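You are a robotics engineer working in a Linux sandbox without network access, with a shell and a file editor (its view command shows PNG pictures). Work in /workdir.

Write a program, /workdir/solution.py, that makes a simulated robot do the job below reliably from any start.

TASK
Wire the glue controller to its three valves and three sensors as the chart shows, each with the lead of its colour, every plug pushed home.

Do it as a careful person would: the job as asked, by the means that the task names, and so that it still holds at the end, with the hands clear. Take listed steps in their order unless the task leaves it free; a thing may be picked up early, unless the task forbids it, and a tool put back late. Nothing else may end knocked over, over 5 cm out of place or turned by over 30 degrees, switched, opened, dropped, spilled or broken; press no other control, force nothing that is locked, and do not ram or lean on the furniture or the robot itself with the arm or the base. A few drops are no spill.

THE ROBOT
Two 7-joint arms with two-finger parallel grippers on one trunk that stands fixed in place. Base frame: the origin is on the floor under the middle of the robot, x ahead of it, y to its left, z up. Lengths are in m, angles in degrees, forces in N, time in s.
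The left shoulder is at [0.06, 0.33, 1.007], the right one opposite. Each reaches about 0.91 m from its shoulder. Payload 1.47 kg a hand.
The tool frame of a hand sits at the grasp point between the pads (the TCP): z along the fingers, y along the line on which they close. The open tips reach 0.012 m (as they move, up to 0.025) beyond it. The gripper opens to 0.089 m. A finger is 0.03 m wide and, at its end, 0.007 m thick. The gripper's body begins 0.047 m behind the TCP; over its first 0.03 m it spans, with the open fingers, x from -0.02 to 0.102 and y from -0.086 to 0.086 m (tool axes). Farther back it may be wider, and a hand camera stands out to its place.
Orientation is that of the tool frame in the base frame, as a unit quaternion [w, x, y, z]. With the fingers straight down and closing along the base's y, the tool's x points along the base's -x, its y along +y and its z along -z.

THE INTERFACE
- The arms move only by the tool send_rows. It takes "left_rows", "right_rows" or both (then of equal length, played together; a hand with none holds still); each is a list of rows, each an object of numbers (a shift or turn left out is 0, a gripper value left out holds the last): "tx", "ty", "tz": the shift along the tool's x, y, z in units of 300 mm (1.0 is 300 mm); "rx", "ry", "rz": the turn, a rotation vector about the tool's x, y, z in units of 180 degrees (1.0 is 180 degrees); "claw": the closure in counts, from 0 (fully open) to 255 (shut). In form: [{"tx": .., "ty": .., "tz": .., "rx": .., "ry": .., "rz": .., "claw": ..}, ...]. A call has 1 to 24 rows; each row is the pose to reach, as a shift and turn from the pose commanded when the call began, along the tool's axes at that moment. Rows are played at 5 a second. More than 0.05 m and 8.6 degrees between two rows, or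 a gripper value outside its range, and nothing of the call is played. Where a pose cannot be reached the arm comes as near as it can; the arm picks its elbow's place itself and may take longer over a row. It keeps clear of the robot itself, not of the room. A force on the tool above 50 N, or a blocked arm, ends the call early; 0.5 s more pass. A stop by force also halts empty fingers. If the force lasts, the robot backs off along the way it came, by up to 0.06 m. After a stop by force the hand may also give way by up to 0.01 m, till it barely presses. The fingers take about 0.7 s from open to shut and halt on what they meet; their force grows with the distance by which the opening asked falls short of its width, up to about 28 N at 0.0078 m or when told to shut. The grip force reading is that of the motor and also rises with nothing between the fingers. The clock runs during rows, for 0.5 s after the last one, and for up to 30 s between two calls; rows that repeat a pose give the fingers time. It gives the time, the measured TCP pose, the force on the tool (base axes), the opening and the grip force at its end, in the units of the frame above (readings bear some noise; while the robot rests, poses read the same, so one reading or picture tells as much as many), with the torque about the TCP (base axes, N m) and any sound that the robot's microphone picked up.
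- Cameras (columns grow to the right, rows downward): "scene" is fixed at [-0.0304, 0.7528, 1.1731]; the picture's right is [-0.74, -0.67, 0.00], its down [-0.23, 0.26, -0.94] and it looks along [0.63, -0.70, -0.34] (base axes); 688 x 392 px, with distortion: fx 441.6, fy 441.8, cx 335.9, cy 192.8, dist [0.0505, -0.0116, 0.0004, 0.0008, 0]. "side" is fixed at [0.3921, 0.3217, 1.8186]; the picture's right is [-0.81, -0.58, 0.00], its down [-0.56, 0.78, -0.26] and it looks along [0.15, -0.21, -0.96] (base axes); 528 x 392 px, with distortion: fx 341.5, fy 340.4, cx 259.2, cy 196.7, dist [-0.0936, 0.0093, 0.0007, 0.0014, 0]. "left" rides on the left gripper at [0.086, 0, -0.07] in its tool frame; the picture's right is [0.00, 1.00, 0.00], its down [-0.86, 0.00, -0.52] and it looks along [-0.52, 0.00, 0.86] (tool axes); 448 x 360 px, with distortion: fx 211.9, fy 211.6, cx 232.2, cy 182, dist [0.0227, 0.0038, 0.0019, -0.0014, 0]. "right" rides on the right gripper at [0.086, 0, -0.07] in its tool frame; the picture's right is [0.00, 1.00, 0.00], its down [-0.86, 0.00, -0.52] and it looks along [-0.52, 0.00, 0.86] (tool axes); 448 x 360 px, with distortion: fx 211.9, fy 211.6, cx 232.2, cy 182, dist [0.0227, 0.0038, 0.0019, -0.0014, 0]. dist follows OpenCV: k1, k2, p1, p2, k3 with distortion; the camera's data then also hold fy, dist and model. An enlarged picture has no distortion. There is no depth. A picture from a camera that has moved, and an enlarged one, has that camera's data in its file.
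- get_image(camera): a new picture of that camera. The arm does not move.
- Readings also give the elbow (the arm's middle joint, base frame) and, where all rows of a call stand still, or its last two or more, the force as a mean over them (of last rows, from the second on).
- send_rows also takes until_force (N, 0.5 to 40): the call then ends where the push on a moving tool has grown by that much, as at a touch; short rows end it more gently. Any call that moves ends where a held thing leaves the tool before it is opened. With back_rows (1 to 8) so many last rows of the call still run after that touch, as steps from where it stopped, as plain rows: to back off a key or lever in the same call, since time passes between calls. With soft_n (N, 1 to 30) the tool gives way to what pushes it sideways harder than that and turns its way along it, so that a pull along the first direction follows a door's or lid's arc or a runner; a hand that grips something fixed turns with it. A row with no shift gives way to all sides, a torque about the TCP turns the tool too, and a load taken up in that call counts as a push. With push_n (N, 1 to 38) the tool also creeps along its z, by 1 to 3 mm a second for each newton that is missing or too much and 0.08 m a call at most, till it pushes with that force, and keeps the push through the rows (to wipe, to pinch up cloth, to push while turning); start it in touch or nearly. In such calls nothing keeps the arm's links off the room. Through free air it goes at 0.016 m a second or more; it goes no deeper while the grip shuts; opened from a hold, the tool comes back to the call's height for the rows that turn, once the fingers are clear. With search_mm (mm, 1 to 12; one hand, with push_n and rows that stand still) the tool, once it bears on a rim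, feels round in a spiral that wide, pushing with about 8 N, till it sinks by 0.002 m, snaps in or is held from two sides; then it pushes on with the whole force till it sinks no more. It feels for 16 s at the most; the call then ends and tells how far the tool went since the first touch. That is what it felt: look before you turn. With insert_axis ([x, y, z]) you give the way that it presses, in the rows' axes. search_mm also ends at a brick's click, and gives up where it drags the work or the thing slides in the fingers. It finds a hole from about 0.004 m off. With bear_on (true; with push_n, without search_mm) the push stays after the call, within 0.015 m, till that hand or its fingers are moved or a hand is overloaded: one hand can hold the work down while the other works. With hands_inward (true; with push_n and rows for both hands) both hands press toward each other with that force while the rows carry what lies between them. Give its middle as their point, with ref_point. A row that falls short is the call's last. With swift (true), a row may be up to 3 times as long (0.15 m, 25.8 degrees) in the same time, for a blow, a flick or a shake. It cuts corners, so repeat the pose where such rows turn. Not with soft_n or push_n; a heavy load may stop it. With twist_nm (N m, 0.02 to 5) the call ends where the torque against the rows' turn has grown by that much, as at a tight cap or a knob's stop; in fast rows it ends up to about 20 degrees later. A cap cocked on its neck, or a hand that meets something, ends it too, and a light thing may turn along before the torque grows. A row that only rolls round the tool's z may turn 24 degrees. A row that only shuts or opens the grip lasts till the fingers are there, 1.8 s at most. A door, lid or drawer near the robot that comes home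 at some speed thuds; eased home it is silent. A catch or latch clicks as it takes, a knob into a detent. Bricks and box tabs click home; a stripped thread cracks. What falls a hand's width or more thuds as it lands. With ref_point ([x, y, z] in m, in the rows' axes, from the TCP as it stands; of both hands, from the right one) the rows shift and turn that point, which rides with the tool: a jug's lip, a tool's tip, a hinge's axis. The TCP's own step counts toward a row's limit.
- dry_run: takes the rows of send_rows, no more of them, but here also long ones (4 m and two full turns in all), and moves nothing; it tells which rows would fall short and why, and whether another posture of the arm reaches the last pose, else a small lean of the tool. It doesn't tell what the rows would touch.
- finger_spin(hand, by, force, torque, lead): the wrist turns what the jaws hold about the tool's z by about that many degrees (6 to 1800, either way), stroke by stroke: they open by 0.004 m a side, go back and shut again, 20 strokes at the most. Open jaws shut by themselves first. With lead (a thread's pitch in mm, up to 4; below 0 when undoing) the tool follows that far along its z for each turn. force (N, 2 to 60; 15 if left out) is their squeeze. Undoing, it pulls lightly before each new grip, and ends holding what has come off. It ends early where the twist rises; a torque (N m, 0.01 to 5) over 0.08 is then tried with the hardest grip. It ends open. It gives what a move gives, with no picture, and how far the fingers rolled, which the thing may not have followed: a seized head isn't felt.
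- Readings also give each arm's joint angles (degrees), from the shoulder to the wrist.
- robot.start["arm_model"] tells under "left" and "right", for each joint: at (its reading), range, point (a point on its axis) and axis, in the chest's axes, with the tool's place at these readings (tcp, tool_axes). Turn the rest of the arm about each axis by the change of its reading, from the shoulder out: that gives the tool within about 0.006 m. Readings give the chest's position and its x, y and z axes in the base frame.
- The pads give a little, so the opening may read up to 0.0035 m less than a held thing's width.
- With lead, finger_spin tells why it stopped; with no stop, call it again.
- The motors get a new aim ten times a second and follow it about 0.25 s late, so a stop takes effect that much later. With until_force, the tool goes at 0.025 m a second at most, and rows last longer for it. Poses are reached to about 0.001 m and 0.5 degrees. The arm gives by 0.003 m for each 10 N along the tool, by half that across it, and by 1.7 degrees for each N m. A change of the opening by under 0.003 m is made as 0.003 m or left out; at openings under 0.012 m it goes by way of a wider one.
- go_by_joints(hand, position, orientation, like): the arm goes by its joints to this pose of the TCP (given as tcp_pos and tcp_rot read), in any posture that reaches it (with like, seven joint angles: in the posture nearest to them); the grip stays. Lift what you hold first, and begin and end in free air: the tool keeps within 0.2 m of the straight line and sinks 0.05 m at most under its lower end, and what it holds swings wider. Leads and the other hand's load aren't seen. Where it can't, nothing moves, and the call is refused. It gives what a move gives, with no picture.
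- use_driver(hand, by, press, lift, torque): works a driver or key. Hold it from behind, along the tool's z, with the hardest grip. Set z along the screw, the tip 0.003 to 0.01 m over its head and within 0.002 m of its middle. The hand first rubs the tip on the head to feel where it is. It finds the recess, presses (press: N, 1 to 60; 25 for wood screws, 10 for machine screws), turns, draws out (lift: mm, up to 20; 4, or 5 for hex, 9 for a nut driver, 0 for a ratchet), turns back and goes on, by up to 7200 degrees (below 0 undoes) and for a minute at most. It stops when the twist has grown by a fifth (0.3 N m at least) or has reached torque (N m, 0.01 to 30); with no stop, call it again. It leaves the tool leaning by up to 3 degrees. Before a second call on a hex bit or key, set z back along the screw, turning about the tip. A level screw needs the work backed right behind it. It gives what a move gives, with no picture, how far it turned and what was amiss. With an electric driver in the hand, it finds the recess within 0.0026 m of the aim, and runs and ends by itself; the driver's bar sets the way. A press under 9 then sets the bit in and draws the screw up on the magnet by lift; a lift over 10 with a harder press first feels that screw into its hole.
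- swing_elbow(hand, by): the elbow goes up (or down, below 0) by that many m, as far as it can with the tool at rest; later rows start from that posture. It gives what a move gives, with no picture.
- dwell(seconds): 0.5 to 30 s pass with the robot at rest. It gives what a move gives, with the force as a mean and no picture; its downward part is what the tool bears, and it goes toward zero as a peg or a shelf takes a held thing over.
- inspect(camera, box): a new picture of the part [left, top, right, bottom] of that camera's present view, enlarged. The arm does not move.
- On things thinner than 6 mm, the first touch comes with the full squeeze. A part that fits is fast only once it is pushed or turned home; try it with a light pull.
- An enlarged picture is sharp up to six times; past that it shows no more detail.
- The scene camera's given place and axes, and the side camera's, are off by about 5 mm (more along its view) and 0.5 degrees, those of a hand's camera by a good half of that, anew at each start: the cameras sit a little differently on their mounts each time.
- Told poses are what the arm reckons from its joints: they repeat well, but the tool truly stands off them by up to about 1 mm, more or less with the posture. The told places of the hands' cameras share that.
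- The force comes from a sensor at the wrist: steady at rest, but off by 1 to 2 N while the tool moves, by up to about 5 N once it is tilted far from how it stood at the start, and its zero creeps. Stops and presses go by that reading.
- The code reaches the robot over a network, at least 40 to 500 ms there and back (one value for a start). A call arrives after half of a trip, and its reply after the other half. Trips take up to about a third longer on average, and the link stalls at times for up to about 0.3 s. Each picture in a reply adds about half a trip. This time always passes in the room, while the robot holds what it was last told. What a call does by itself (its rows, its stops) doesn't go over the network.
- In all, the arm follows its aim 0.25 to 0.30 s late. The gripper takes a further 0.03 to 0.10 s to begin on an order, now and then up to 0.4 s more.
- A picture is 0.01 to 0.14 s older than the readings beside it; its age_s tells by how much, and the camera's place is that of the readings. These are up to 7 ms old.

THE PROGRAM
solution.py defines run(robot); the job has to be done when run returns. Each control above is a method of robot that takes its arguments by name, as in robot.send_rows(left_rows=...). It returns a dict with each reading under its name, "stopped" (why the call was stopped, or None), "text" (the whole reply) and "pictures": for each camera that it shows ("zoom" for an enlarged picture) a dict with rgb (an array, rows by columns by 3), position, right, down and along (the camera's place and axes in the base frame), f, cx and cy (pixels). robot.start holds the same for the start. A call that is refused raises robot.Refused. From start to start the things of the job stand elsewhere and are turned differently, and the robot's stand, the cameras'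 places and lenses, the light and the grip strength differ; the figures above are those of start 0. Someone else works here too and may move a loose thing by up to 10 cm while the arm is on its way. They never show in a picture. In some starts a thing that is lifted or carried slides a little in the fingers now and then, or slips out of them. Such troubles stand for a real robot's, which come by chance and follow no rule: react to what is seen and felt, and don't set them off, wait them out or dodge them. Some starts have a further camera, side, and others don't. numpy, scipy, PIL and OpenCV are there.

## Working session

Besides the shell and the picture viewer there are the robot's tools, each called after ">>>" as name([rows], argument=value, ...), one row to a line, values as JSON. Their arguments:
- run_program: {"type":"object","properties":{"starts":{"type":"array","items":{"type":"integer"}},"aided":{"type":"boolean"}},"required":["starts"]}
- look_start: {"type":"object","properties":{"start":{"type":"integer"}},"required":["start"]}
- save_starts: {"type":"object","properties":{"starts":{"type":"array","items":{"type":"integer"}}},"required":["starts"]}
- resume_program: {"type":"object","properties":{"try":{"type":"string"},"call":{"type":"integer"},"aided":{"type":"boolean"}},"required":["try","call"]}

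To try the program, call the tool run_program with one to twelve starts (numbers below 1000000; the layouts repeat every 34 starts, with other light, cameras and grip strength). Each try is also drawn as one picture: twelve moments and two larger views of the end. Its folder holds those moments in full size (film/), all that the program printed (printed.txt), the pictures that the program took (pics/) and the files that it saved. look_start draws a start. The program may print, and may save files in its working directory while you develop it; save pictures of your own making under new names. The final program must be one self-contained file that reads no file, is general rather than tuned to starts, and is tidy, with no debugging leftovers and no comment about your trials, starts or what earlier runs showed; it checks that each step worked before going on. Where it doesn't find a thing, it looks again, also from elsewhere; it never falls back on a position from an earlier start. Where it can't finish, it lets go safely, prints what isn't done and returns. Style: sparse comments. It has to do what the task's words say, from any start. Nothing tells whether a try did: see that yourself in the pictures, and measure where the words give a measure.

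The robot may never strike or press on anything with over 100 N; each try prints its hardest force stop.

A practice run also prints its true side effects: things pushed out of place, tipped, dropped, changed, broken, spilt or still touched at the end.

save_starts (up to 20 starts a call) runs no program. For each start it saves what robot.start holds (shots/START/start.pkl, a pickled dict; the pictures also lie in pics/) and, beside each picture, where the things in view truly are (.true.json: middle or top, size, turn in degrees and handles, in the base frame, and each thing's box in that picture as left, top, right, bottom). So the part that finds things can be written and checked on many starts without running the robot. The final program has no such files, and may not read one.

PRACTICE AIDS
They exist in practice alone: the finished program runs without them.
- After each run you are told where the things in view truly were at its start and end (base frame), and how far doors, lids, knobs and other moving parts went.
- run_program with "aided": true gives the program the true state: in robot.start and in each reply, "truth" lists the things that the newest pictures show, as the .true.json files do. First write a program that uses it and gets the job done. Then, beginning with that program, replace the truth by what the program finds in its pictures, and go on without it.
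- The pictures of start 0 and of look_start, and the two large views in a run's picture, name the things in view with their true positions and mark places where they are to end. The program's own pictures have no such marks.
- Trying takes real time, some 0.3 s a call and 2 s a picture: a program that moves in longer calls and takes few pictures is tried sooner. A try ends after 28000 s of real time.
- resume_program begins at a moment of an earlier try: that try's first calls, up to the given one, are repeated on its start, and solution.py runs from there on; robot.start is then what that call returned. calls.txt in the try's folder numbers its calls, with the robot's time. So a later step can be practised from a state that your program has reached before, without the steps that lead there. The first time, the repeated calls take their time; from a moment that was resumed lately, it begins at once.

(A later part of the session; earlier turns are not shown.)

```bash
            if push < 20.5 and depth < .0125:
                nose = nose + ahead * np.clip((23 - push) * .0004, 0, .002)
            elif len(dips) > 1:
                dips.pop(0)
            else:
                break
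        arms.move({hand: shifted(arms.aim[hand], (near - arms.aim[hand])[:3] @ ahead * ahead)}, step=.004, pressing=True)
        return 'rim' if depth < .003 else 'stuck'

    def plug_in(self, step):
        arms, rig, plan, hand = self.arms, self.rig, self.plan, step.hand
        roll, side = plan.socket_roll(hand, step.socket), -SIDE[hand]
        standoff = plan.socket_pose(step.socket, STANDOFF, roll)
        arms.move({OTHER[hand]: rig.pose(.16, rig.along[step.socket] + side * .29, .15, 0, PITCH, -side * 30)})
        for doubt in (1, 3, 3):
            arms.move({hand: standoff}, step=.015)
            socket = self.sight(step, doubt) if self.holds(hand) and arms.arrived(hand, standoff) else None
            if socket is None:
                return False
            home = self.aligned(socket + .005 * direction(rig.yaw), roll)
            if abs(home[4] - PITCH) > 13 or room(home, .016, rig.solid(())) < .001:
                dbg('held askew', home, room(home, .016, rig.solid(())))  #DBG
                return False
            for across, up in SEARCH if doubt > 1 else SEARCH[:1]:
                ended = self.push(hand, socket + across * direction(rig.yaw + 90) + up * UP, roll)
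                dbg('PUSH', step.socket, ended)  #DBG
                if ended != 'rim' or not self.holds(hand):
                    break
            if ended == 'home':
                plan.filled.add(step.socket)
                self.let_go(hand, .025, shifted(arms.aim[hand], .05 * UP - .025 * direction(rig.yaw)))
                return True
        arms.move({hand: standoff}, step=.015)
        return False

    def do(self, step):
        """Does a step; true if a plug went home."""
        plan, hand, planned = self.plan, step.hand, step.spot
        dbg_step(self, step)  #DBG
        if not self.examine(step) or not self.pick(step):
            plan.missed_grips.append((step.grip, planned))
            return False
        if step.grip.rough and step.socket:
            step.socket = None
            plan.aim_goal(step)
        if self.carry(step) and step.socket:
            if self.plug_in(step):
                return True
            plan.missed_sockets.append((hand, step.socket))
            if self.holds(hand):
                self.put_back(step)
        if self.holds(hand):
            plan.used_places.append((step.colour, self.arms.aim[hand][:3]))
            self.set_down(step)
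        return False

    def run(self):
        if not self.find_rig():
            return
        self.survey()
        self.feel_table()
        plan, fruitless = self.plan, 0
        for _ in range(32):
            self.survey(fruitless // 2)
            if len(plan.filled) == len(PATTERN) or fruitless > 11:
                break
            step = next(filter(plan.can_do, plan.steps()[:25]), None)
            done = step and self.do(step)
            fruitless = 0 if done else fruitless + 1
            if step:
                plan.idle_steps[step.colour] = 0 if done else plan.idle_steps[step.colour] + 1


def run(robot):
    job = Job(robot)
    job.run()
    missing = [socket for socket in PATTERN if socket not in job.plan.filled]
    print('Not plugged: ' + ', '.join(missing) if missing else 'All twelve plugs are home.')


EOF
python3 - <<'EOF'
p='/workdir/src/a_head.py'; s=open(p).read()
s=s.replace("from dataclasses import dataclass\n","from dataclasses import dataclass, replace\n")
open(p,'w').write(s)
p='/workdir/src/e_plan.py'; s=open(p).read()
s=s.replace("    beyond: float = 0.\n    socket","    beyond: float = 0.\n    allowance: float = 0.\n    socket")
s=s.replace('''            holds = [Step(base + cost + 12 * beyond + excess(abs(wrap(spot[3])), 120) / 40, hand, colour, spot, grip, beyond)
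                     for cost, grip, spot, beyond in holds if grip]
''','''            holds = [Step(base + cost + 12 * beyond + excess(abs(wrap(spot[3])), 120) / 40, hand, colour, spot, grip, beyond,
                          cost + 2.5) for cost, grip, spot, beyond in holds if grip]
''')
open(p,'w').write(s)
p='/workdir/dev/dbg.py'; s=open(p).read()
s=s.replace("path[k:k + 20][-1]","path[k:k + 24][-1]")
s=s.replace("filled=set(job.filled)","filled=set(job.plan.filled)")
s=s.replace("plugs=job.plugs)","plugs=job.plan.plugs)").replace("for c, P in job.plugs.items() if P or set(CHART[c]) - job.filled","for c, P in job.plan.plugs.items()")
i=s.index("def dbg_offset"); j=s.index("_view_init")
s=s[:i]+'''def loc(job, p):
    return '-' if p is None else '(%.0f %.0f %.0f)' % (*job.rig.local(p[:3])[:2] * 1e3, p[3])
def gname(g):
    return None if g is None else 'sh%d li%g ro%g op%d%s' % (g.shift, g.lift, g.roll, g.opening, ' rough' * g.rough)
def dbg_step(job, s):
    dbg('STEP', s.colour, s.hand, 'cost %.1f' % s.cost, loc(job, s.spot), gname(s.grip), 'beyond %.2f' % s.beyond, '->', s.socket or loc(job, s.goal), 'landing', loc(job, s.landing))
def dbg_grip(job, step, view, cost, grip, spot):
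    keep('hover', job, [view], spot=spot, colour=step.colour)
    dbg('grip %.1f' % cost, gname(grip), loc(job, spot))
def dbg_hang(job, step, tag, across):
    if across is None or not HANG_PICS: return
    r = job.arms.robot.get_image(camera='scene'); pose = job.arms.measured(step.hand)
    T = [(np.array(t['centre']) - pose[:3]) for t in STATE['truth'] if t['name'] == step.colour + ' plug']
    dbg('hang', tag, 'pitch %.0f' % pose[4], [(np.array([d @ direction(pose[3]), d @ direction(pose[3] + 90), d[2]]) * 1e3).round().tolist() for d in T])
HANG_PICS = True
'''+s[j:]
open(p,'w').write(s)
EOF
grep -n "def solid" -A14 src/b_rig.py | head -5; dev/build.sh
```

```text
21:    def solid(self, filled):
22-        """Points on the rig, the chart and the plugs that are in."""
23-        blocks = [(-.12, 0, -.137, .137, .11), (-.12, 0, -.41, .41, .01), (-.14, -.13, -.2, .2, .4)]
24-        for name, along in self.along.items():
25-            if 'port' not in name:
```

```bash
cd /workdir; ls; ls src dev runs; wc -l src/*.py; cat dev/build.sh
```

```text
__pycache__
dev
old
pics
runs
shots
solution.py
src
start0
tools_truth.py
dev:
base.py
build.sh
cam.py
data.py
dbg.py
exp_ins.py
exp_run.py
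mont.py
rig.py
survey_run.py
t1.py
t2.py
top.py

runs:
002_start1
004_start0
005_start0
006_start0
007_start0
008_start0
009_start0
010_start0
010_start13
010_start14
010_start17
010_start19
010_start20
010_start21
010_start22
010_start3
010_start4
010_start6
010_start9
011_start0
012_start0
012_start1
012_start2
012_start3
013_start0
014_start0
015_start0
015_start1
015_start2
015_start3
016_start0
016_start1

src:
a_head.py
b_rig.py
c_plugs.py
d_arms.py
e_plan.py
f_job.py
  108 src/a_head.py
  109 src/b_rig.py
  196 src/c_plugs.py
  133 src/d_arms.py
  258 src/e_plan.py
  322 src/f_job.py
 1126 total
#!/bin/bash
cd /workdir
if [ "$1" = final ]; then cat src/[a-z]_*.py | grep -v '#DBG' > solution.py
else cat src/[a-z]_*.py dev/dbg.py $1 > solution.py; fi
python3 -m py_compile solution.py
```

```bash
cd /workdir; cat src/a_head.py src/b_rig.py
```

```text
"""Wires the glue controller to its valves and sensors.

Poses are [x, y, z, heading, pitch, roll]: heading is the way a held plug points, pitch leans the hand
back over the cable, roll turns it about the plug.
"""
from dataclasses import dataclass, replace
from itertools import product

import cv2
import numpy as np
from scipy.optimize import least_squares
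from scipy.spatial.transform import Rotation

CHART = {'red': ('port 1', 'valve A'), 'yellow': ('port 2', 'valve B'), 'blue': ('port 3', 'valve C'),
         'green': ('port 4', 'encoder'), 'white': ('port 5', 'photo eye'), 'black': ('port 6', 'pressure')}
# Rough place of each socket along the rig (left is positive); the true ones are measured.
PATTERN = {'valve A': .370, 'valve B': .290, 'valve C': .210, 'port 1': .105, 'port 2': .063, 'port 3': .021,
           'port 4': -.021, 'port 5': -.063, 'port 6': -.105, 'photo eye': -.210, 'encoder': -.290, 'pressure': -.370}
SIDE = {'left': 1, 'right': -1}
OTHER = {'left': 'right', 'right': 'left'}
UP = np.array([0., 0., 1.])
SOCKET_HEIGHT = .052
PITCH = 30.
CABLE = .41


def wrap(angle):
    return (angle + 180) % 360 - 180


def direction(heading, tilt=0.):
    a, b = np.radians(heading), np.radians(tilt)
    return np.stack(np.broadcast_arrays(np.cos(a) * np.cos(b), np.sin(a) * np.cos(b), np.sin(b)), -1)


def bearing(vector):
    return np.degrees(np.arctan2(vector[..., 1], vector[..., 0]))


def span(vector):
    return np.linalg.norm(vector[..., :2], axis=-1)


def excess(x, limit):
    return np.maximum(x - limit, 0)


def posed(position, *angles):
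    return np.stack(np.broadcast_arrays(*np.moveaxis(position, -1, 0), *angles), -1).astype(float)


def shifted(pose, shift):
    return np.r_[pose[:3] + shift, pose[3:]]


def frame(heading, pitch, roll):
    angles = np.stack(np.broadcast_arrays(heading, roll, -pitch), -1)
    return Rotation.from_euler('ZXY', angles, degrees=True).as_matrix() * [1, -1, -1]


def unit(v):
    return v / np.linalg.norm(v, axis=-1, keepdims=True)


def crossing(lines):
    """The point nearest to some lines, each given by two of its points."""
    across = [np.eye(3) - np.outer(unit(b - a), unit(b - a)) for a, b in lines]
    return np.linalg.lstsq(sum(across), sum(m @ a for m, (a, _) in zip(across, lines)), rcond=None)[0]


class View:
    """A picture with its camera; mount is the camera's true shift and turn from its told place."""

    def __init__(self, picture, hand):
        self.hand = hand
        self.rgb = np.asarray(picture['rgb'], np.float32)
        self.gray = self.rgb.mean(2)
        u, _, vt = np.linalg.svd(np.array([picture['right'], picture['down'], picture['along']], float))
        self.told = np.array(picture['position'], float), u @ vt
        self.focal = np.array([picture['f'], picture.get('fy', picture['f'])])
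        self.centre = np.array([picture['cx'], picture['cy']])
        self.dist = np.array(picture.get('dist', np.zeros(5)), float)
        self.remount(np.zeros(6))

    def remount(self, mount):
        position, axes = self.told
        self.position = position + axes.T @ mount[:3]
        self.axes = Rotation.from_rotvec(mount[3:]).as_matrix() @ axes
        return self

    def project(self, points):
        q = (points - self.position) @ self.axes.T
        n = q[..., :2] / np.maximum(q[..., 2:], 1e-4)
        if self.dist.any():
            k1, k2, p1, p2, k3 = self.dist
            x, y = n[..., 0], n[..., 1]
            r2 = np.minimum(x * x + y * y, 4)
            gain = 1 + r2 * (k1 + r2 * (k2 + r2 * k3))
            n = np.stack([x * gain + 2 * p1 * x * y + p2 * (r2 + 2 * x * x),
                          y * gain + p1 * (r2 + 2 * y * y) + 2 * p2 * x * y], -1)
        return n * self.focal + self.centre

    def sample(self, image, points):
        """Values of an image at a 2-D array of points; NaN outside the picture."""
        uv = self.project(points).astype(np.float32)
        return cv2.remap(image, uv[..., 0], uv[..., 1], cv2.INTER_LINEAR, borderValue=(np.nan,) * 4)


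class Rig:
    """The row of sockets. Its axes: out from the faces toward the robot, along to the left, up from the table."""

    def __init__(self, origin, yaw):
        self.origin, self.yaw = np.array(origin, float), yaw
        self.along = dict(PATTERN)
        self.table = origin[2] - SOCKET_HEIGHT

    def at(self, out, along, up=0.):
        out, along, up = (np.asarray(a, float)[..., None] for a in (out, along, up))
        foot = np.r_[self.origin[:2], self.table]
        return foot - out * direction(self.yaw) + along * direction(self.yaw + 90) + up * UP

    def local(self, points):
        d = points - np.r_[self.origin[:2], self.table]
        return np.stack([-d @ direction(self.yaw), d @ direction(self.yaw + 90), d[..., 2]], -1)

    def socket(self, name):
        return self.origin + self.along[name] * direction(self.yaw + 90)

    def solid(self, filled):
        """Points on the rig, the chart and the plugs that are in."""
        blocks = [(-.12, 0, -.137, .137, .11), (-.12, 0, -.41, .41, .01), (-.14, -.13, -.2, .2, .4)]
        for name, along in self.along.items():
            if 'port' not in name:
                blocks += [(-.04, 0, along - .023, along + .023, .082), (-.06, -.008, along - .028, along + .028, .125),
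                           (-.025, -.015, along - .005, along + .005, .155)]
        points = [self.at(out, self.along[name], SOCKET_HEIGHT + up)
                  for name in filled for out in (.01, .02, .03, .04) for up in (-.007, .007)]
        for back, front, right, left, top in blocks:
            along = np.linspace(right, left, int((left - right) / .012) + 2)[:, None]
            points += list(self.at(front, along, np.linspace(0, top, int(top / .012) + 2)).reshape(-1, 3))
            points += list(self.at(np.linspace(back, front, 5), along, top).reshape(-1, 3))
        return np.array(points)

    def pose(self, out, along, up, heading=0., pitch=PITCH, roll=0.):
        return np.r_[self.at(out, along, up), self.yaw + heading, pitch, roll]


def find_rig(views):
    """Finds the row of light rings with dark middles."""
    step, best = .002, (0.,)
    y, x = np.mgrid[-.7:.7:step, .45:.95:step]
    for z in (.775, .79, .805):
        grid, score = np.dstack([x, y, np.full_like(x, z)]), 0
        for view in views:
            ring = np.min([view.sample(view.gray, grid + [0, .0072 * np.cos(a), .0072 * np.sin(a)])
                           for a in np.arange(6) * np.pi / 3], 0)
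            hole = view.sample(view.gray, grid)
            score = np.maximum(score, np.nan_to_num((ring - hole) / (ring + hole + 20)).clip(0, .4))
        score = cv2.GaussianBlur(cv2.dilate(score, np.ones((5, 5), np.uint8)), (0, 0), 2)
        for yaw in np.arange(-15, 15.1, .5):
            shifts = np.round(-np.outer(list(PATTERN.values()), direction(yaw + 90)[1::-1]) / step).astype(int)
            total = sum(np.roll(score, shift, (0, 1)) for shift in shifts)
            k = np.unravel_index(np.argmax(total), total.shape)
            best = max(best, (float(total[k]), x[k], y[k], z, yaw))
    return Rig(best[1:4], best[4]) if best[0] > 1.2 else None


def locate_socket(view, guess, yaw, reach, least=.85):
    """The point of the face plane on which an empty socket shows, or None."""
    step, half = .00025, 32
    k = np.arange(-half - int(reach / step), half + int(reach / step) + 1) * step
    points = guess + k[None, :, None] * direction(yaw + 90) + k[:, None, None] * UP
    patch = view.sample(view.gray, points)
    if np.isnan(patch).any():
        return None
    r = np.hypot(*np.mgrid[-half:half + 1, -half:half + 1]) * step
    disc = (r <= half * step).astype(np.float32)
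    model = np.clip((r - .0045) / .002, -.5, .5).astype(np.float32)
    model = (model - model[disc > 0].mean()) * disc
    match, mean, square = (cv2.matchTemplate(a, b, cv2.TM_CCORR) for a, b in
                           ((patch, model / np.linalg.norm(model)), (patch, disc), (patch * patch, disc)))
    match /= np.sqrt(np.maximum(square - mean * mean / disc.sum(), 0) + 25 * disc.sum())
    j, i = np.unravel_index(np.argmax(match), match.shape)
    if match[j, i] < least or min(i, j) == 0 or max(i, j) == len(match) - 1:
        return None
    return points[j + half, i + half]


def calibrate(rig, views, table=None):
    """Adjusts the rig and both camera mounts to the sockets seen; gives the mounts and the sockets seen."""
    names, nominal = list(PATTERN), np.array(list(PATTERN.values()))
    spread = np.r_[np.tile([.003] * 3 + [.005] * 3, 2), [.0007 if 'port' in n else .004 for n in names]]

    def apply(x):
        rig.origin, rig.yaw, rig.along = x[:3], np.degrees(x[3]), dict(zip(names, nominal + x[16:]))
        mounts = {'left': x[4:10], 'right': x[10:16]}
        for view in views:
            view.remount(mounts[view.hand])
        return mounts

    def misfit(x):
        apply(x)
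        errors = [(view.project(rig.socket(name)) - uv) * weight for view, name, uv, weight in seen]
        height = [] if table is None else [(x[2] - table - SOCKET_HEIGHT) / .0001]
        return np.concatenate(errors + [x[4:] / spread, height])

    x = np.r_[rig.origin, np.radians(rig.yaw), np.zeros(24)]
    for reach in (.014, .006):
        apply(x)
        found = [(v, n, locate_socket(v, rig.socket(n), rig.yaw, reach)) for v in views for n in names]
        seen = [(v, n, v.project(p), 1 / (v.focal * .0005 / np.linalg.norm(p - v.position) + .2))
                for v, n, p in found if p is not None]
        x = least_squares(misfit, x, loss='soft_l1', x_scale=.003).x
    rig.table = x[2] - SOCKET_HEIGHT
    return apply(x), {name for _, name, _, _ in seen}
```

```bash
cd /workdir; cat src/c_plugs.py src/d_arms.py
```

```text
def ramp(x, low, high):
    return np.clip((x - low) / (high - low), 0, 1).astype(np.float32)


def table_tint(views, rig):
    out, along = np.mgrid[.03:.27:.005, -.45:.45:.005]
    pixels = np.concatenate([view.sample(view.rgb, rig.at(out, along)).reshape(-1, 3) for view in views])
    return np.median(pixels[pixels.min(1) > 40], 0)


def classify(view, tint, table):
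    """Gives the view soft masks of the six lead colours, and of bare metal."""
    log = np.log((view.rgb + 8) / (tint + 8))
    red_green = cv2.GaussianBlur(log[..., 0] - log[..., 1], (0, 0), .7)
    yellow_blue = cv2.GaussianBlur(log[..., :2].mean(2) - log[..., 2], (0, 0), .7)
    light = log.mean(2)
    strength, hue = np.hypot(red_green, yellow_blue), np.degrees(np.arctan2(yellow_blue, red_green))
    masks = {colour: ramp(strength, low, low + .33) * ramp(np.abs(wrap(hue - middle)), 33, 21)
             for colour, middle, low in (('red', 25, .25), ('yellow', 87, .25), ('green', 180, .18), ('blue', 240, .5))}
    plain = 1 - np.max(list(masks.values()), 0)
    bare = np.where((plain > .7) & (light > -.75), light, 0)
    size = int(.025 * view.focal[0] / (view.position[2] - table)) * 2 + 1
    light -= cv2.medianBlur(np.uint8(np.clip(bare * 100 + 128, 0, 255)), min(size, 151)) / 100 - 1.28
    masks['white'] = ramp(light, .14, .34) * plain
    masks['black'] = ramp(-light - np.clip(yellow_blue, -.3, .1), .5, .95) * ramp(plain, 0, .5)
    view.masks, view.metal, view.plain = masks, ramp(light, -.25, .3) * plain, float(tint.mean())
    return view


def probes(gap):
    """Points in and around a plug's outline, in mm: along, across, toward the camera, body side or not,
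    then the weights of the colour, black and metal masks."""
    rows = []

    def edge(s, t, up, normal, channel, weight, square=0):
        for side in (1, -1) if t else (1,):
            for sign in (1, -1):
                shift = -sign * gap * np.array(normal)
                rows.append([s + shift[0], side * (t + shift[1]), up, square, *np.eye(3)[channel] * weight * sign])

    for s in (-13, -8, -3, 2):
        edge(s, 7.5, 0, (0, 1), 0, .030, 1)
    for s in (-25, -22):
        edge(s, 8.4 + .2 * s, 0, (0, 1), 0, .030)
    edge(-16.4, 6.4, 0, (-.7, .7), 0, .030, 1)
    for s in (21, 23, 25):
        edge(s, 3.9, 0, (0, 1), 1, .035)
    for t in (0, 1.5):
        edge(27, t, 0, (1, 0), 1, .030)
    rows += [[s, t, 7.5, 0, .02, 0, 0] for s in (-11, -4, 3) for t in (-3, 3)]
    rows += [[s, t, 7, 0, 0, -.03, .025] for s in (11.5, 13.5) for t in (-2, 0, 2)]
    return np.array(rows)


def probe(view, image, poses, points):
    """The weighted sum of an image at the probe points of plugs at poses [x, y, z, heading, tilt]."""
    axis = direction(poses[:, 3], poses[:, 4])
    across = unit(np.cross(axis, view.position - poses[:, :3]))
    toward = np.cross(across, axis)
    lean = np.abs(across[:, 2:])
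    t = points[:, 1] + np.sign(points[:, 1]) * points[:, 3] * 5 * (lean + np.sqrt(1 - lean ** 2) - 1)
    where = poses[:, None, :3] + 1e-3 * (points[:, :1] * axis[:, None] + t[..., None] * across[:, None]
                                         + points[:, 2:3] * toward[:, None])
    return (np.nan_to_num(view.sample(image, where)).reshape(*t.shape, -1) * points[:, 4:]).sum((1, 2))


def plug_score(view, colour, gap):
    """A function that rates plug poses by the view: about 1 for a true one."""
    image, points = np.dstack([view.masks[colour], view.masks['black'], view.metal]), probes(gap)
    return lambda poses: probe(view, image, poses, points)


def nose_score(view, pose, gap):
    """The same for the dark nose alone, by its contrast; pose tells from which side it is seen."""
    ahead = (view.position - pose[:3]) @ direction(*pose[3:]) * 1e3
    edges = [(s, side * 3.9, 0, 0, side) for s in np.arange(19, 25.6, .5) for side in (1, -1)]
    for t in np.arange(-2, 2.1, .5):
        edges.append((27, t, np.sqrt(2.9 ** 2 - t * t) * np.sign(27 - ahead), 1, 0))
        edges.append((17, t, np.sqrt((3.9 if ahead > 17 else 7.2) ** 2 - t * t), -.5, 0))
    points = np.array([[s + sign * gap * np.sign(ds), t + sign * gap * dt, up, 0, sign * abs(ds + dt) / len(edges)]
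                       for s, t, up, ds, dt in edges for sign in (1, -1)])
    image = np.minimum(view.gray, 1.2 * view.plain) / view.plain
    return lambda poses: probe(view, image, poses, points)


def climb(score, start, spread, rounds=10, count=120):
    """Cross-entropy search for the highest score near start."""
    random, mean, root = np.random.default_rng(0), np.array(start, float), np.diag(spread)
    for _ in range(rounds):
        tries = mean + random.standard_normal((count, len(root))) @ root
        tries[0] = mean
        best = tries[np.argsort(-score(tries))[:count // 6]]
        _, size, axes = np.linalg.svd(np.r_[(best - mean) * np.sqrt(.8 / len(best)), root * .3], full_matrices=False)
        mean, root = best.mean(0), size[:, None] * axes
    return float(score(mean[None])[0]), mean


def find_plugs(view, colour, rig, lift=0.):
    """Plugs of a colour lying in front of the rig, as (score, pose)."""
    out, along = np.mgrid[.004:.36:.0015, -.62:.62:.0015]
    grid = rig.at(out, along, .0075 + lift)
    mask = np.nan_to_num(view.sample(view.masks[colour], grid))
    solid = cv2.GaussianBlur(ramp(mask, 0, .6), (0, 0), 3) - .8 * cv2.blur(mask, (31, 31))
    heading, shift, side = (a.ravel() for a in np.mgrid[0:360:12., -.003:.0131:.004, -.003:.0031:.003])
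    offsets = shift[:, None] * direction(heading) + side[:, None] * direction(heading + 90)
    score, found = plug_score(view, colour, 2.), []
    for _ in range(50):
        j, i = np.unravel_index(np.argmax(solid), solid.shape)
        if solid[j, i] < .42:
            break
        cv2.circle(solid, (int(i), int(j)), 6, 0, -1)
        poses = np.c_[grid[j, i] + offsets, heading, 0 * heading]
        scores = score(poses)
        if scores.max() > .45:
            found.append(climb(score, poses[scores.argmax()], [.002, .002, 0, 6, 0], 5, 60))
    return [f for f in found if f[0] > .6]


def distinct(found):
    kept = []
    for score, pose in sorted(found, key=lambda f: -f[0]):
        gaps = [(pose[:3] - p[:3]) @ direction(p[3] + np.array([0, 90])).T / [.03, .012] for _, p in kept]
        if all(np.linalg.norm(gap) > 1 for gap in gaps):
            kept.append((score, pose))
    return kept


class Clutter:
    """What lies on the table, seen from above: thin things (cables) and thick ones (plugs), by colour."""
    STEP = .001

    def __init__(self, views, rig, box=((0, .36), (-.62, .62))):
        self.rig, self.low = rig, np.array(box)[:, 0]
        out, along = np.mgrid[box[0][0]:box[0][1]:self.STEP, box[1][0]:box[1][1]:self.STEP]
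        grid = rig.at(out, along, .004)
        labels, steepest = np.zeros(out.shape, np.uint8), np.zeros(out.shape)
        for view in views:
            masks = np.array([np.full_like(view.gray, .5)] + [view.masks[colour] for colour in CHART])
            uv = view.project(grid).astype(np.float32)
            seen = cv2.remap(np.uint8(masks.argmax(0) + 1), uv[..., 0], uv[..., 1], cv2.INTER_NEAREST)
            steep = unit(view.position - grid)[..., 2] * (seen > 0)
            labels = np.where(steep > steepest, seen, labels)
            steepest = np.maximum(steep, steepest)
        self.known = labels > 0
        self.masks = {colour: self.opened(labels == k + 2, 3) for k, colour in enumerate(CHART)}

    @staticmethod
    def opened(mask, size):
        return cv2.morphologyEx(np.uint8(mask), cv2.MORPH_OPEN, cv2.getStructuringElement(cv2.MORPH_ELLIPSE, (size, size)))

    def layers(self, without=None):
        masks = [mask for colour, mask in self.masks.items() if colour != without]
        return np.max(masks, 0), np.max([self.opened(mask, 9) for mask in masks], 0)

    def space(self, without=None):
        """The distance in mm to the nearest thing."""
        return cv2.distanceTransform(np.uint8(self.known) * (1 - self.layers(without)[0]), cv2.DIST_L2, 3)

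    def cells(self, points):
        return np.round((self.rig.local(points)[..., :2] - self.low) / self.STEP).astype(int)

    def read(self, layer, points):
        k = self.cells(points)
        inside = ((k >= 0) & (k < layer.shape)).all(-1)
        return np.where(inside, layer[k[..., 0] * inside, k[..., 1] * inside], 0)

    def area(self, layer, plug, along, across):
        """Square mm of the layer in a strip on each side of a plug; the limits are in mm from its middle."""
        s, t = np.mgrid[along[0]:along[1], across[0]:across[1]] * 1e-3
        points = plug[:3] + s[..., None] * direction(plug[3])
        return float(sum(self.read(layer, points + t[..., None] * direction(plug[3] + turn)).sum() for turn in (90, -90)))

    def cables(self, colour, spacing):
        """Points on the straight, bare stretches of a cable, as poses with either of its two headings."""
        mask = self.masks[colour]
        depth = cv2.distanceTransform(mask, cv2.DIST_L2, 3)
        u, v = np.gradient(cv2.GaussianBlur(np.float32(mask), (0, 0), 2))
        a, b, total = (cv2.GaussianBlur(g, (0, 0), 5) for g in (u * u - v * v, 2 * u * v, u * u + v * v))
        ridge = (depth > 1.2) & (depth >= cv2.dilate(depth, np.ones((3, 3)))) & (cv2.dilate(depth, np.ones((11, 11))) < 4.5)
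        cells = np.argwhere(ridge & (np.hypot(a, b) > .75 * total))
        cells = cells[np.unique(cells // spacing, axis=0, return_index=True)[1]]
        heading = self.rig.yaw + 90 - np.degrees(np.arctan2(b, a)[tuple(cells.T)]) / 2
        return posed(self.rig.at(*(self.low + cells * self.STEP).T, .0075), heading, 0)

    def run_length(self, colour, plugs):
        """For each place on a cable, how far it is along the cable to the nearest of its plugs."""
        bridged = cv2.dilate(self.masks[colour], np.ones((9, 9)))
        length, reached = np.full(bridged.shape, np.inf), np.zeros_like(bridged)
        for plug in plugs:
            cv2.circle(reached, self.cells(plug[:3])[::-1].tolist(), 3, 1, -1)
        for k in range(1, 56):
            reached = cv2.dilate(reached, cv2.getStructuringElement(cv2.MORPH_ELLIPSE, (9, 9))) & bridged
            length[(reached > 0) & np.isinf(length)] = k * .0042
        return length


def room(pose, opening, solid):
    """The distance from the hand at a pose to the nearest of some points."""
    half = opening / 2
    boxes = np.array([[-.015, .015, half + .007, -.005, .025], [-.015, .015, half + .015, -.02, .012],
                      [-.012, .012, half / 2 + .04, -.035, -.025], [-.012, .012, half / 2 + .056, -.065, -.04],
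                      [-.03, .03, .05, -.15, -.047], [.06, .105, .018, -.1, -.066], [-.055, 0, .015, -.12, -.085],
                      [-.06, .06, .06, -.3, -.15]])
    x, y, z = ((solid - pose[:3]) @ frame(*pose[3:])).T[:, :, None]
    gaps = (np.maximum(boxes[:, 0] - x, x - boxes[:, 1]), np.abs(y) - boxes[:, 2], np.maximum(boxes[:, 3] - z, z - boxes[:, 4]))
    return float(np.sqrt(sum(np.maximum(gap, 0) ** 2 for gap in gaps).min()))


class Arms:
    """Straight moves between poses, and pictures from the hands."""

    def __init__(self, robot):
        self.robot, self.reply = robot, robot.start
        self.heard = ''
        self.mounts = {hand: np.zeros(6) for hand in SIDE}
        self.shoulders = {hand: np.array([.06, .33 * side, 0]) + robot.start['chest position'] for hand, side in SIDE.items()}
        self.aim = {hand: self.measured(hand, -180 * side) for hand, side in SIDE.items()}
        self.cameras = {hand: (View(robot.start['pictures'][hand], hand), self.aim[hand]) for hand in SIDE}

    def measured(self, hand, near=None):
        w, x, y, z = self.reply[hand + '_tcp_rot']
        axes = Rotation.from_quat([x, y, z, w]).as_matrix() * [1, -1, -1]
        heading, roll, pitch = Rotation.from_matrix(axes).as_euler('ZXY', degrees=True)
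        near = self.aim[hand][3] if near is None else near
        return np.r_[self.reply[hand + '_tcp_pos'], near + wrap(heading - near), -pitch, roll]

    def width(self, hand):
        return self.reply[hand + '_grip_width']

    def force(self, hand):
        return np.array(self.reply[hand + '_force'])

    def spare_reach(self, hand, pose):
        wrist = pose[..., :3] - .247 * frame(*pose[..., 3:].T)[..., 2] - self.shoulders[hand]
        return .635 - np.hypot(span(wrist) - .076, wrist[..., 2])

    def can_follow(self, goals):
        paths = {hand: self.path(hand, goal, .3, 60.) for hand, goal in goals.items()}
        count = max(map(len, paths.values()))
        rows = {hand + '_rows': self.rows(hand, path + path[-1:] * (count - len(path))) for hand, path in paths.items()}
        try:
            text = self.robot.dry_run(**rows)['text']
        except self.robot.Refused as error:
            dbg('refused', error)  #DBG
            return False
        if 'short' in text: dbg('dry', text)  #DBG
        return 'short' not in text

    def arrived(self, hand, goal, slack=1):
        off = self.measured(hand) - goal
        return np.linalg.norm(off[:3]) < .005 * slack and np.abs(off[3:]).max() < 2.5 * slack

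    def rows(self, hand, poses, opening=None):
        start = self.aim[hand]
        axes, rows = frame(*start[3:]), []
        for pose in poses:
            turn = Rotation.from_matrix(axes.T @ frame(*pose[3:])).as_rotvec(degrees=True)
            values = np.r_[axes.T @ (pose[:3] - start[:3]) / .3, turn / 180]
            rows.append(dict(zip(('tx', 'ty', 'tz', 'rx', 'ry', 'rz'), values.tolist())))
            if opening is not None:
                rows[-1]['claw'] = int(np.clip(round(255 * (1 - opening / .0888)), 0, 255))
        return rows

    def path(self, hand, goals, step, turn):
        poses = [self.aim[hand]]
        for goal in np.atleast_2d(goals):
            start, d = poses[-1], goal - poses[-1]
            n = int(np.ceil(max(1, np.linalg.norm(d[:3]) / step, np.hypot(d[3], np.abs(d[4:]).sum()) / turn)))
            poses += [start + d * k / n for k in range(1, n + 1)]
        return poses[1:]

    def move(self, goals, opening=None, step=.04, turn=8., hold=0, pressing=False, **options):
        """Takes each hand through its goal poses; gives why it was stopped, or None."""
        paths = {hand: self.path(hand, goal, step, turn) for hand, goal in goals.items()}
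        count = max(map(len, paths.values())) + hold
        paths = {hand: path + path[-1:] * (count - len(path)) for hand, path in paths.items()}
        for k in range(0, count, 24):
            rows = {hand + '_rows': self.rows(hand, path[k:k + 24], opening) for hand, path in paths.items()}
            self.reply = self.robot.send_rows(**rows, **options)
            self.heard += str(self.reply.get('heard') or '')
            dbg_move(self, paths, k)  #DBG
            for hand, path in paths.items():
                self.aim[hand] = path[k:k + 24][-1]
                if self.reply['stopped'] or not pressing and not self.arrived(hand, self.aim[hand], 2):
                    self.aim[hand] = self.measured(hand)
            if self.reply['stopped']:
                return self.reply['stopped']
        return None

    def glide(self, hand, goal, hold=0):
        """A move that starts and ends softly, so that a hanging lead does not swing."""
        start, count = self.aim[hand], len(self.path(hand, goal, .022, 5.))
        t = np.linspace(0, 1, max(count, 12) + 1)[1:, None]
        return self.move({hand: start + (goal - start) * t * t * (3 - 2 * t)}, hold=hold)

    def settle(self, hand, goal):
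        self.move({hand: goal}, step=.015)
        self.aim[hand] = np.r_[self.measured(hand)[:3], self.aim[hand][3:]]

    def unwind(self, hand, posture):
        """Brings the arm back to a posture, with the tool where it is."""
        if np.abs(np.subtract(self.reply[hand + '_joint angles'], posture)).max() < 30:
            return
        x, y, z, w = Rotation.from_matrix(frame(*self.aim[hand][3:])).as_quat().tolist()
        try:
            self.reply = self.robot.go_by_joints(hand=hand, position=self.aim[hand][:3].tolist(), orientation=[w, x, y, z],
                                                 like=list(posture))
        except self.robot.Refused as error:
            dbg('unwind refused', error)  #DBG
            return
        dbg('   unwound', hand, self.reply[hand + '_joint angles'], self.measured(hand) - self.aim[hand], self.reply['stopped'])  #DBG
        if not self.arrived(hand, self.aim[hand]):
            self.aim[hand] = self.measured(hand)

    def look(self, hand, box=None):
        reply = self.robot.get_image(camera=hand) if box is None else self.robot.inspect(camera=hand, box=box)
        return View(reply['pictures'][hand if box is None else 'zoom'], hand).remount(self.mounts[hand])

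    def look_at(self, hand, points, least=75):
        """An enlarged picture of the part of the hand's view that holds some points."""
        pose, (camera, start) = self.measured(hand), self.cameras[hand]
        as_at_start = (np.asarray(points) - pose[:3]) @ frame(*pose[3:]) @ frame(*start[3:]).T + start[:3]
        uv = camera.remount(self.mounts[hand]).project(as_at_start)
        size = np.array(camera.gray.shape[::-1])
        half = size / size[0] * min(size[0], max(least, *(np.ptp(uv, axis=0) * size[0] / size))) / 2
        middle = np.clip((uv.min(0) + uv.max(0)) / 2, half, size - half)
        return self.look(hand, np.r_[middle - half, middle + half].round().astype(int).tolist())
```

```bash
cd /workdir; cat src/e_plan.py
```

```text
@dataclass(frozen=True)
class Grip:
    """A way to take a plug: shifted along it and raised (mm), rolled, with the jaws so far open (mm).
    A rough grip is good for moving a lead, not for plugging it in; widths are those of a right hold."""
    cost: float = 0.
    shift: int = 0
    lift: float = 0.
    roll: float = 0.
    opening: int = 29
    rough: bool = False
    widths: tuple = (.0135, .0168)

    def pose(self, plug, back=0.):
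        tilt = np.clip(plug[..., 4], -20, 20) * (self.roll == 0)
        offset = frame(plug[..., 3], tilt, self.roll) @ [self.shift * 1e-3 - .013, 0, -.0232 - self.lift * 1e-3 - back]
        return posed(plug[..., :3] + offset, plug[..., 3], PITCH + tilt, self.roll)


PLUG_GRIPS = (
    [Grip(), Grip(.3, opening=22), Grip(.5, 3, opening=22), Grip(.5, -3, opening=22), Grip(1., lift=3.8, opening=24)]
    + [Grip(1.5, shift, lift, 0, 22, True, (.011, .0175)) for shift, lift in ((10, 0), (10, 3.8), (20, 0), (-10, 0))]
    + [Grip(2., 0, lift, side * roll, 22, True, (.011, .0185)) for roll, lift in ((15, 4.4), (26, 7.2)) for side in (1, -1)])
CABLE_GRIPS = [Grip(1.8, 13, -.5, 0, 16, True, (.002, .0065)), Grip(2.1, 13, -.5, 0, 12, True, (.002, .0065))]
STANDOFF = .055
HANG = .478


@dataclass
class Step:
    """Take a lead at spot (a plug, or its cable so far from one), let its other plug touch down at landing
    if that is loose too, and end at goal: before a socket, or on the table."""
    cost: float
    hand: str
    colour: str
    spot: np.ndarray
    grip: Grip
    beyond: float = 0.
    allowance: float = 0.
    socket: str = None
    goal: np.ndarray = None
    landing: np.ndarray = None


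class Planner:
    """Chooses the next step from what lies on the table."""

    def __init__(self, arms, rig):
        self.arms, self.rig = arms, rig
        self.filled = set()
        self.plugs, self.clutter = {}, None
        self.missed_grips, self.missed_sockets, self.used_places = [], [], []
        self.idle_steps = dict.fromkeys(CHART, 0)

    def free_sockets(self, colour):
        return [socket for socket in CHART[colour] if socket not in self.filled]

    def anchor(self, colour):
        """Where the cable of a half plugged lead leaves its seated plug, or None."""
        seated = self.filled & set(CHART[colour])
        return self.rig.socket(seated.pop()) - .05 * direction(self.rig.yaw) if seated else None

    def socket_pose(self, socket, out, roll):
        """The hand's pose with the tip of a well held plug so far before a socket."""
        centre = self.rig.socket(socket) - (out + .027) * direction(self.rig.yaw)
        return Grip(roll=roll).pose(posed(centre, self.rig.yaw, 0))

    def socket_roll(self, hand, socket):
        """The least roll with which a hand reaches a socket, or None."""
        for roll in (0, -10 * SIDE[hand], -20 * SIDE[hand]) if 'port' in socket else (0,):
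            spare = self.arms.spare_reach(hand, self.socket_pose(socket, -.02, roll))
            if self.rig.along[socket] * SIDE[hand] > -.15 and spare > 0:
                return roll
        return None

    def socket_cost(self, hand, socket):
        roll = self.socket_roll(hand, socket)
        if roll is None:
            return np.inf
        return abs(roll) / 40 + .3 * (self.rig.along[socket] * SIDE[hand] < 0) + .8 * self.missed_sockets.count((hand, socket))

    def choose_grip(self, hand, colour, spot, grips, clutter, close):
        """The cheapest (cost, grip) with room for fingers and hand; close tells that clutter was seen from right above."""
        others, bodies = clutter.layers(colour)
        thin, thick = clutter.layers() if close or grips is CABLE_GRIPS else (others, bodies)
        best = np.inf, None
        for grip in grips:
            pose = grip.pose(spot)
            if grip.cost > best[0] or self.arms.spare_reach(hand, pose) < 0:
                continue
            if room(pose, grip.opening * 1e-3, self.rig.solid(self.filled)) < .003:
                continue
            corner, beside = grip.shift - 13, (6 if grips is CABLE_GRIPS else 10, grip.opening // 2 + 9)
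            cables = clutter.area(thin, spot, (corner - 4, corner + 7), beside)
            cost = grip.cost + min(cables / 6, 6) * (grip.lift < 3) + min(cables / 150, .5)
            cost += min(clutter.area(thin, spot, (corner - 10, corner + 22), beside) / 200, 1)
            cost += min(clutter.area(thick, spot, (corner - 9, corner + 20), beside) / 8, 8)
            cost += min(clutter.area(others, spot, (corner - 10, corner + 17), (0, 5)) / 4, 8)
            cost += sum(1 + 2 * (g == grip) for g, p in self.missed_grips if span(p - spot) < .015)
            if cost < best[0]:
                best = cost, grip
        return best

    def cable_spots(self, colour):
        """Places to take a cable, headed toward its nearer loose plug, each with the length that is left that way."""
        clutter, anchor = self.clutter, self.anchor(colour)
        lengths, spots = clutter.run_length(colour, self.plugs[colour]), []
        for spot in clutter.cables(colour, 15):
            ends = spot[:3] + np.outer([0, .007, -.007], direction(spot[3]))
            here, ahead, behind = clutter.read(lengths, ends)
            if np.isinf(here):
                here, ahead, behind = (.25, 0, 0) if anchor is None else CABLE + .04 - span(ends - anchor)
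            spot[3] = wrap(spot[3] + 180 * (ahead > behind))
            if .03 < here < .3 and .02 < self.rig.local(spot[:3])[0] < .29:
                spots.append((spot, here))
        return spots

    def covering(self, colour):
        """How much the finished lead of a colour would lie in the way of the other leads."""
        a, b = (self.rig.along[socket] for socket in CHART[colour])
        apex = .045 + np.sqrt(CABLE ** 2 - (a - b) ** 2) / 2
        outline, total = np.float32([[0, a], [.07, a], [apex, (a + b) / 2], [.07, b], [0, b]]), 0
        for other, plugs in self.plugs.items():
            if other != colour and plugs:
                depths = [cv2.pointPolygonTest(outline, self.rig.local(p[:3])[:2].tolist(), True) for p in plugs]
                total += ramp(min(depths), -.05, -.015) + .3 * ramp(max(depths), -.05, -.015)
        return total

    def places(self, colour, tail=None, heading=None):
        """Poses for a loose plug, headed away from its cable's tail or as given, and the cost of each."""
        out, along = (a.ravel() for a in np.mgrid[.07:.225:.01, -.46:.47:.01])
        points, cost = self.rig.at(out, along, .0075), 15 * excess(out, .17) + 30 * excess(.1, out)
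        if tail is not None:
            heading = bearing(points - tail)
            cost += 8 * excess(.22, span(points - tail)) + 60 * excess(span(points - tail), .31)
        plugs, space = posed(points, heading, 0), self.clutter.space(colour)
        free = np.min([self.clutter.read(space, points + s * direction(plugs[:, 3])) for s in (-.035, -.015, 0, .02)], 0)
        cost += excess(42, free) / 16 + excess(22, free) / 8 + excess(np.abs(plugs[:, 3]), 105) / 25
        return plugs, cost + sum(.7 * (span(points - p) < .04) for c, p in self.used_places if c == colour)

    def taking(self, plugs, sockets):
        """What it costs to bring plugs lying at these poses to one of the sockets."""
        costs = [self.socket_cost(hand, socket) + 100 * excess(.035, self.arms.spare_reach(hand, Grip().pose(plugs)))
                 for hand, socket in product(SIDE, sockets)]
        return np.minimum(np.min(costs, 0), 2.5)

    def hanging(self, hand, points, drop):
        """Poses from which something hangs down to these points."""
        away = points - self.arms.shoulders[hand]
        pitch = np.interp(span(away), [.5, .7, .8], [PITCH, 60, 85])
        ahead = np.asarray(np.interp(pitch, [PITCH, 85], [.05, -.005]))[..., None] * direction(bearing(away))
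        return posed(points + ahead + drop * UP, bearing(away), pitch, 0)

    def aim_landing(self, step, tail, sockets, behind=None):
        plugs, cost = self.places(step.colour, tail)
        spare = self.arms.spare_reach(step.hand, self.hanging(step.hand, plugs[:, :3], HANG - step.beyond + .04))
        cost += 100 * excess(.02, spare) + .5 * span(plugs[:, :3] - step.spot[:3])
        cost += 60 * excess(span(plugs[:, :3] - tail), max(.33 - 1.5 * step.beyond, .08))
        cost += self.taking(plugs, sockets) if behind is None else np.abs(wrap(plugs[:, 3] - behind - 180)) / 50
        step.landing = plugs[cost.argmin()]
        return cost.min()

    def aim_goal(self, step):
        """Chooses where to lay down a plug that can't go to its socket yet."""
        anchor, sockets = self.anchor(step.colour), self.free_sockets(step.colour)
        if anchor is None:
            plugs, cost = map(np.concatenate, zip(*(self.places(step.colour, heading=h) for h in (-90, -60, 60, 90))))
        else:
            plugs, cost = self.places(step.colour, anchor)
            cost += 60 * excess(span(plugs[:, :3] - anchor), .35 - step.beyond)
        cost += 2 * self.taking(plugs, sockets) + 100 * excess(.03, self.arms.spare_reach(step.hand, Grip().pose(plugs)))
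        cost += .5 * span(plugs[:, :3] - step.spot[:3])
        best = np.argsort(cost)[:1 if anchor is not None else 60:6]

        def with_landing(k):
            step.goal = plugs[k]
            if anchor is not None:
                return cost[k]
            return cost[k] + .5 * self.aim_landing(step, step.goal[:3] - .03 * direction(step.goal[3]), sockets, step.goal[3])

        return with_landing(min(best, key=with_landing))

    def steps(self):
        """All steps worth trying, the best first."""
        steps = []
        for colour, hand in product(self.plugs, SIDE):
            sockets = self.free_sockets(colour)
            base = .7 * self.idle_steps[colour] + (self.covering(colour) if len(sockets) == 2 else -5)
            holds = [(*self.choose_grip(hand, colour, plug, PLUG_GRIPS, self.clutter, False), plug, 0.)
                     for plug in self.plugs[colour]]
            if min((hold[0] for hold in holds), default=np.inf) > 1.5:
                holds += [(*self.choose_grip(hand, colour, spot, CABLE_GRIPS, self.clutter, False), spot, beyond)
                          for spot, beyond in self.cable_spots(colour)]
            holds = [Step(base + cost + 12 * beyond + excess(abs(wrap(spot[3])), 120) / 40, hand, colour, spot, grip, beyond,
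                          cost + 2.5) for cost, grip, spot, beyond in holds if grip]
            for hold in sorted(holds, key=lambda step: step.cost)[:3]:
                hold.cost += 8 * min(self.rig.local(plug[:3])[0] for plug in self.plugs[colour] + [hold.spot])
                for socket in sockets:
                    if not hold.grip.rough and self.socket_roll(hand, socket) is not None:
                        step = replace(hold, socket=socket, cost=hold.cost + self.socket_cost(hand, socket))
                        if len(sockets) == 2:
                            tail = self.rig.socket(socket) - .14 * direction(self.rig.yaw)
                            step.cost += .6 * self.aim_landing(step, tail, set(sockets) - {socket})
                        steps.append(step)
                hold.cost += (2.5 if len(sockets) == 1 else 1.5) + .4 * self.aim_goal(hold)
                steps.append(hold)
        return sorted(steps, key=lambda step: step.cost)

    def above(self, spot, sideways=0.):
        """A pose from which the hand's camera looks down on a spot, clear of the fingers."""
        pose = posed(spot[:3] - .0575 * direction(spot[3]) + sideways * direction(spot[3] + 90), spot[3], PITCH, 0)
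        pose[2] = self.rig.table + .105
        while room(pose, .03, self.rig.solid(self.filled)) < .015:
            pose[2] += .01
        return pose

    def parking(self, hand):
        return np.array([.3, .53 * SIDE[hand], self.rig.table + .33, 0, 20, 0])

    def route(self, step):
        """The poses from the grip to the goal, in three legs: up, across and down."""
        rig, hand, anchor = self.rig, step.hand, self.anchor(step.colour)
        start, back = step.grip.pose(step.spot), -direction(rig.yaw)
        lifted = shifted(start, .07 * UP + excess(.1, rig.local(start[:3])[0]) * back)
        if step.socket:
            end = self.socket_pose(step.socket, STANDOFF, self.socket_roll(hand, step.socket))
            over, down = shifted(end, .02 * back + .03 * UP), [end]
        else:
            end = Grip(shift=step.grip.shift).pose(shifted(step.goal, -step.beyond * direction(step.goal[3])))
            over = shifted(end, step.beyond * direction(end[3]) + (step.beyond + .06) * UP)
            down = [shifted(end, .02 * UP)]
        if anchor is not None:
            middle = (lifted + over) / 2
            slack = np.sqrt(excess((CABLE - step.beyond - .07) ** 2, span(middle[:3] - anchor) ** 2))
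            middle[2] = max(middle[2], anchor[2] + min(slack, .7 * span(lifted - over)))
            return [lifted, middle], None, [over] + down
        twins = [plug[:3] for plug in self.plugs[step.colour] if span(plug - step.spot) > step.beyond + .01]
        out, along, _ = rig.local(twins[0] if twins else step.spot[:3])
        drop, way = HANG - step.beyond, direction(step.landing[3])
        rise, across = (self.hanging(hand, point, drop + .035) for point in
                        (rig.at(np.clip(out, .1, .23), along), step.landing[:3] + .027 * way))
        toppled = shifted(across, -.06 * way - .11 * UP)
        laid = shifted(over, excess(toppled[2] - span(toppled - over), over[2]) * UP)
        return [lifted, rise], across, [shifted(across, -.05 * UP), toppled, laid, over] + down

    def can_do(self, step):
        """Asks the robot whether it can do a step, trying both ways round to a plug that points at it."""
        heading = wrap(step.spot[3])
        for turn in [heading] + [heading - 360 * np.sign(heading)] * int(abs(heading) > 130):
            step.spot = posed(step.spot[:3], turn, 0)
            up, across, down = self.route(step)
            poses = [self.above(step.spot), step.grip.pose(step.spot)] + up + [across] * (across is not None) + down
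            if step.socket:
                poses.append(self.socket_pose(step.socket, -.015, poses[-1][5]))
            if self.arms.can_follow({step.hand: poses, OTHER[step.hand]: self.parking(OTHER[step.hand])}):
                return True
        return False
```

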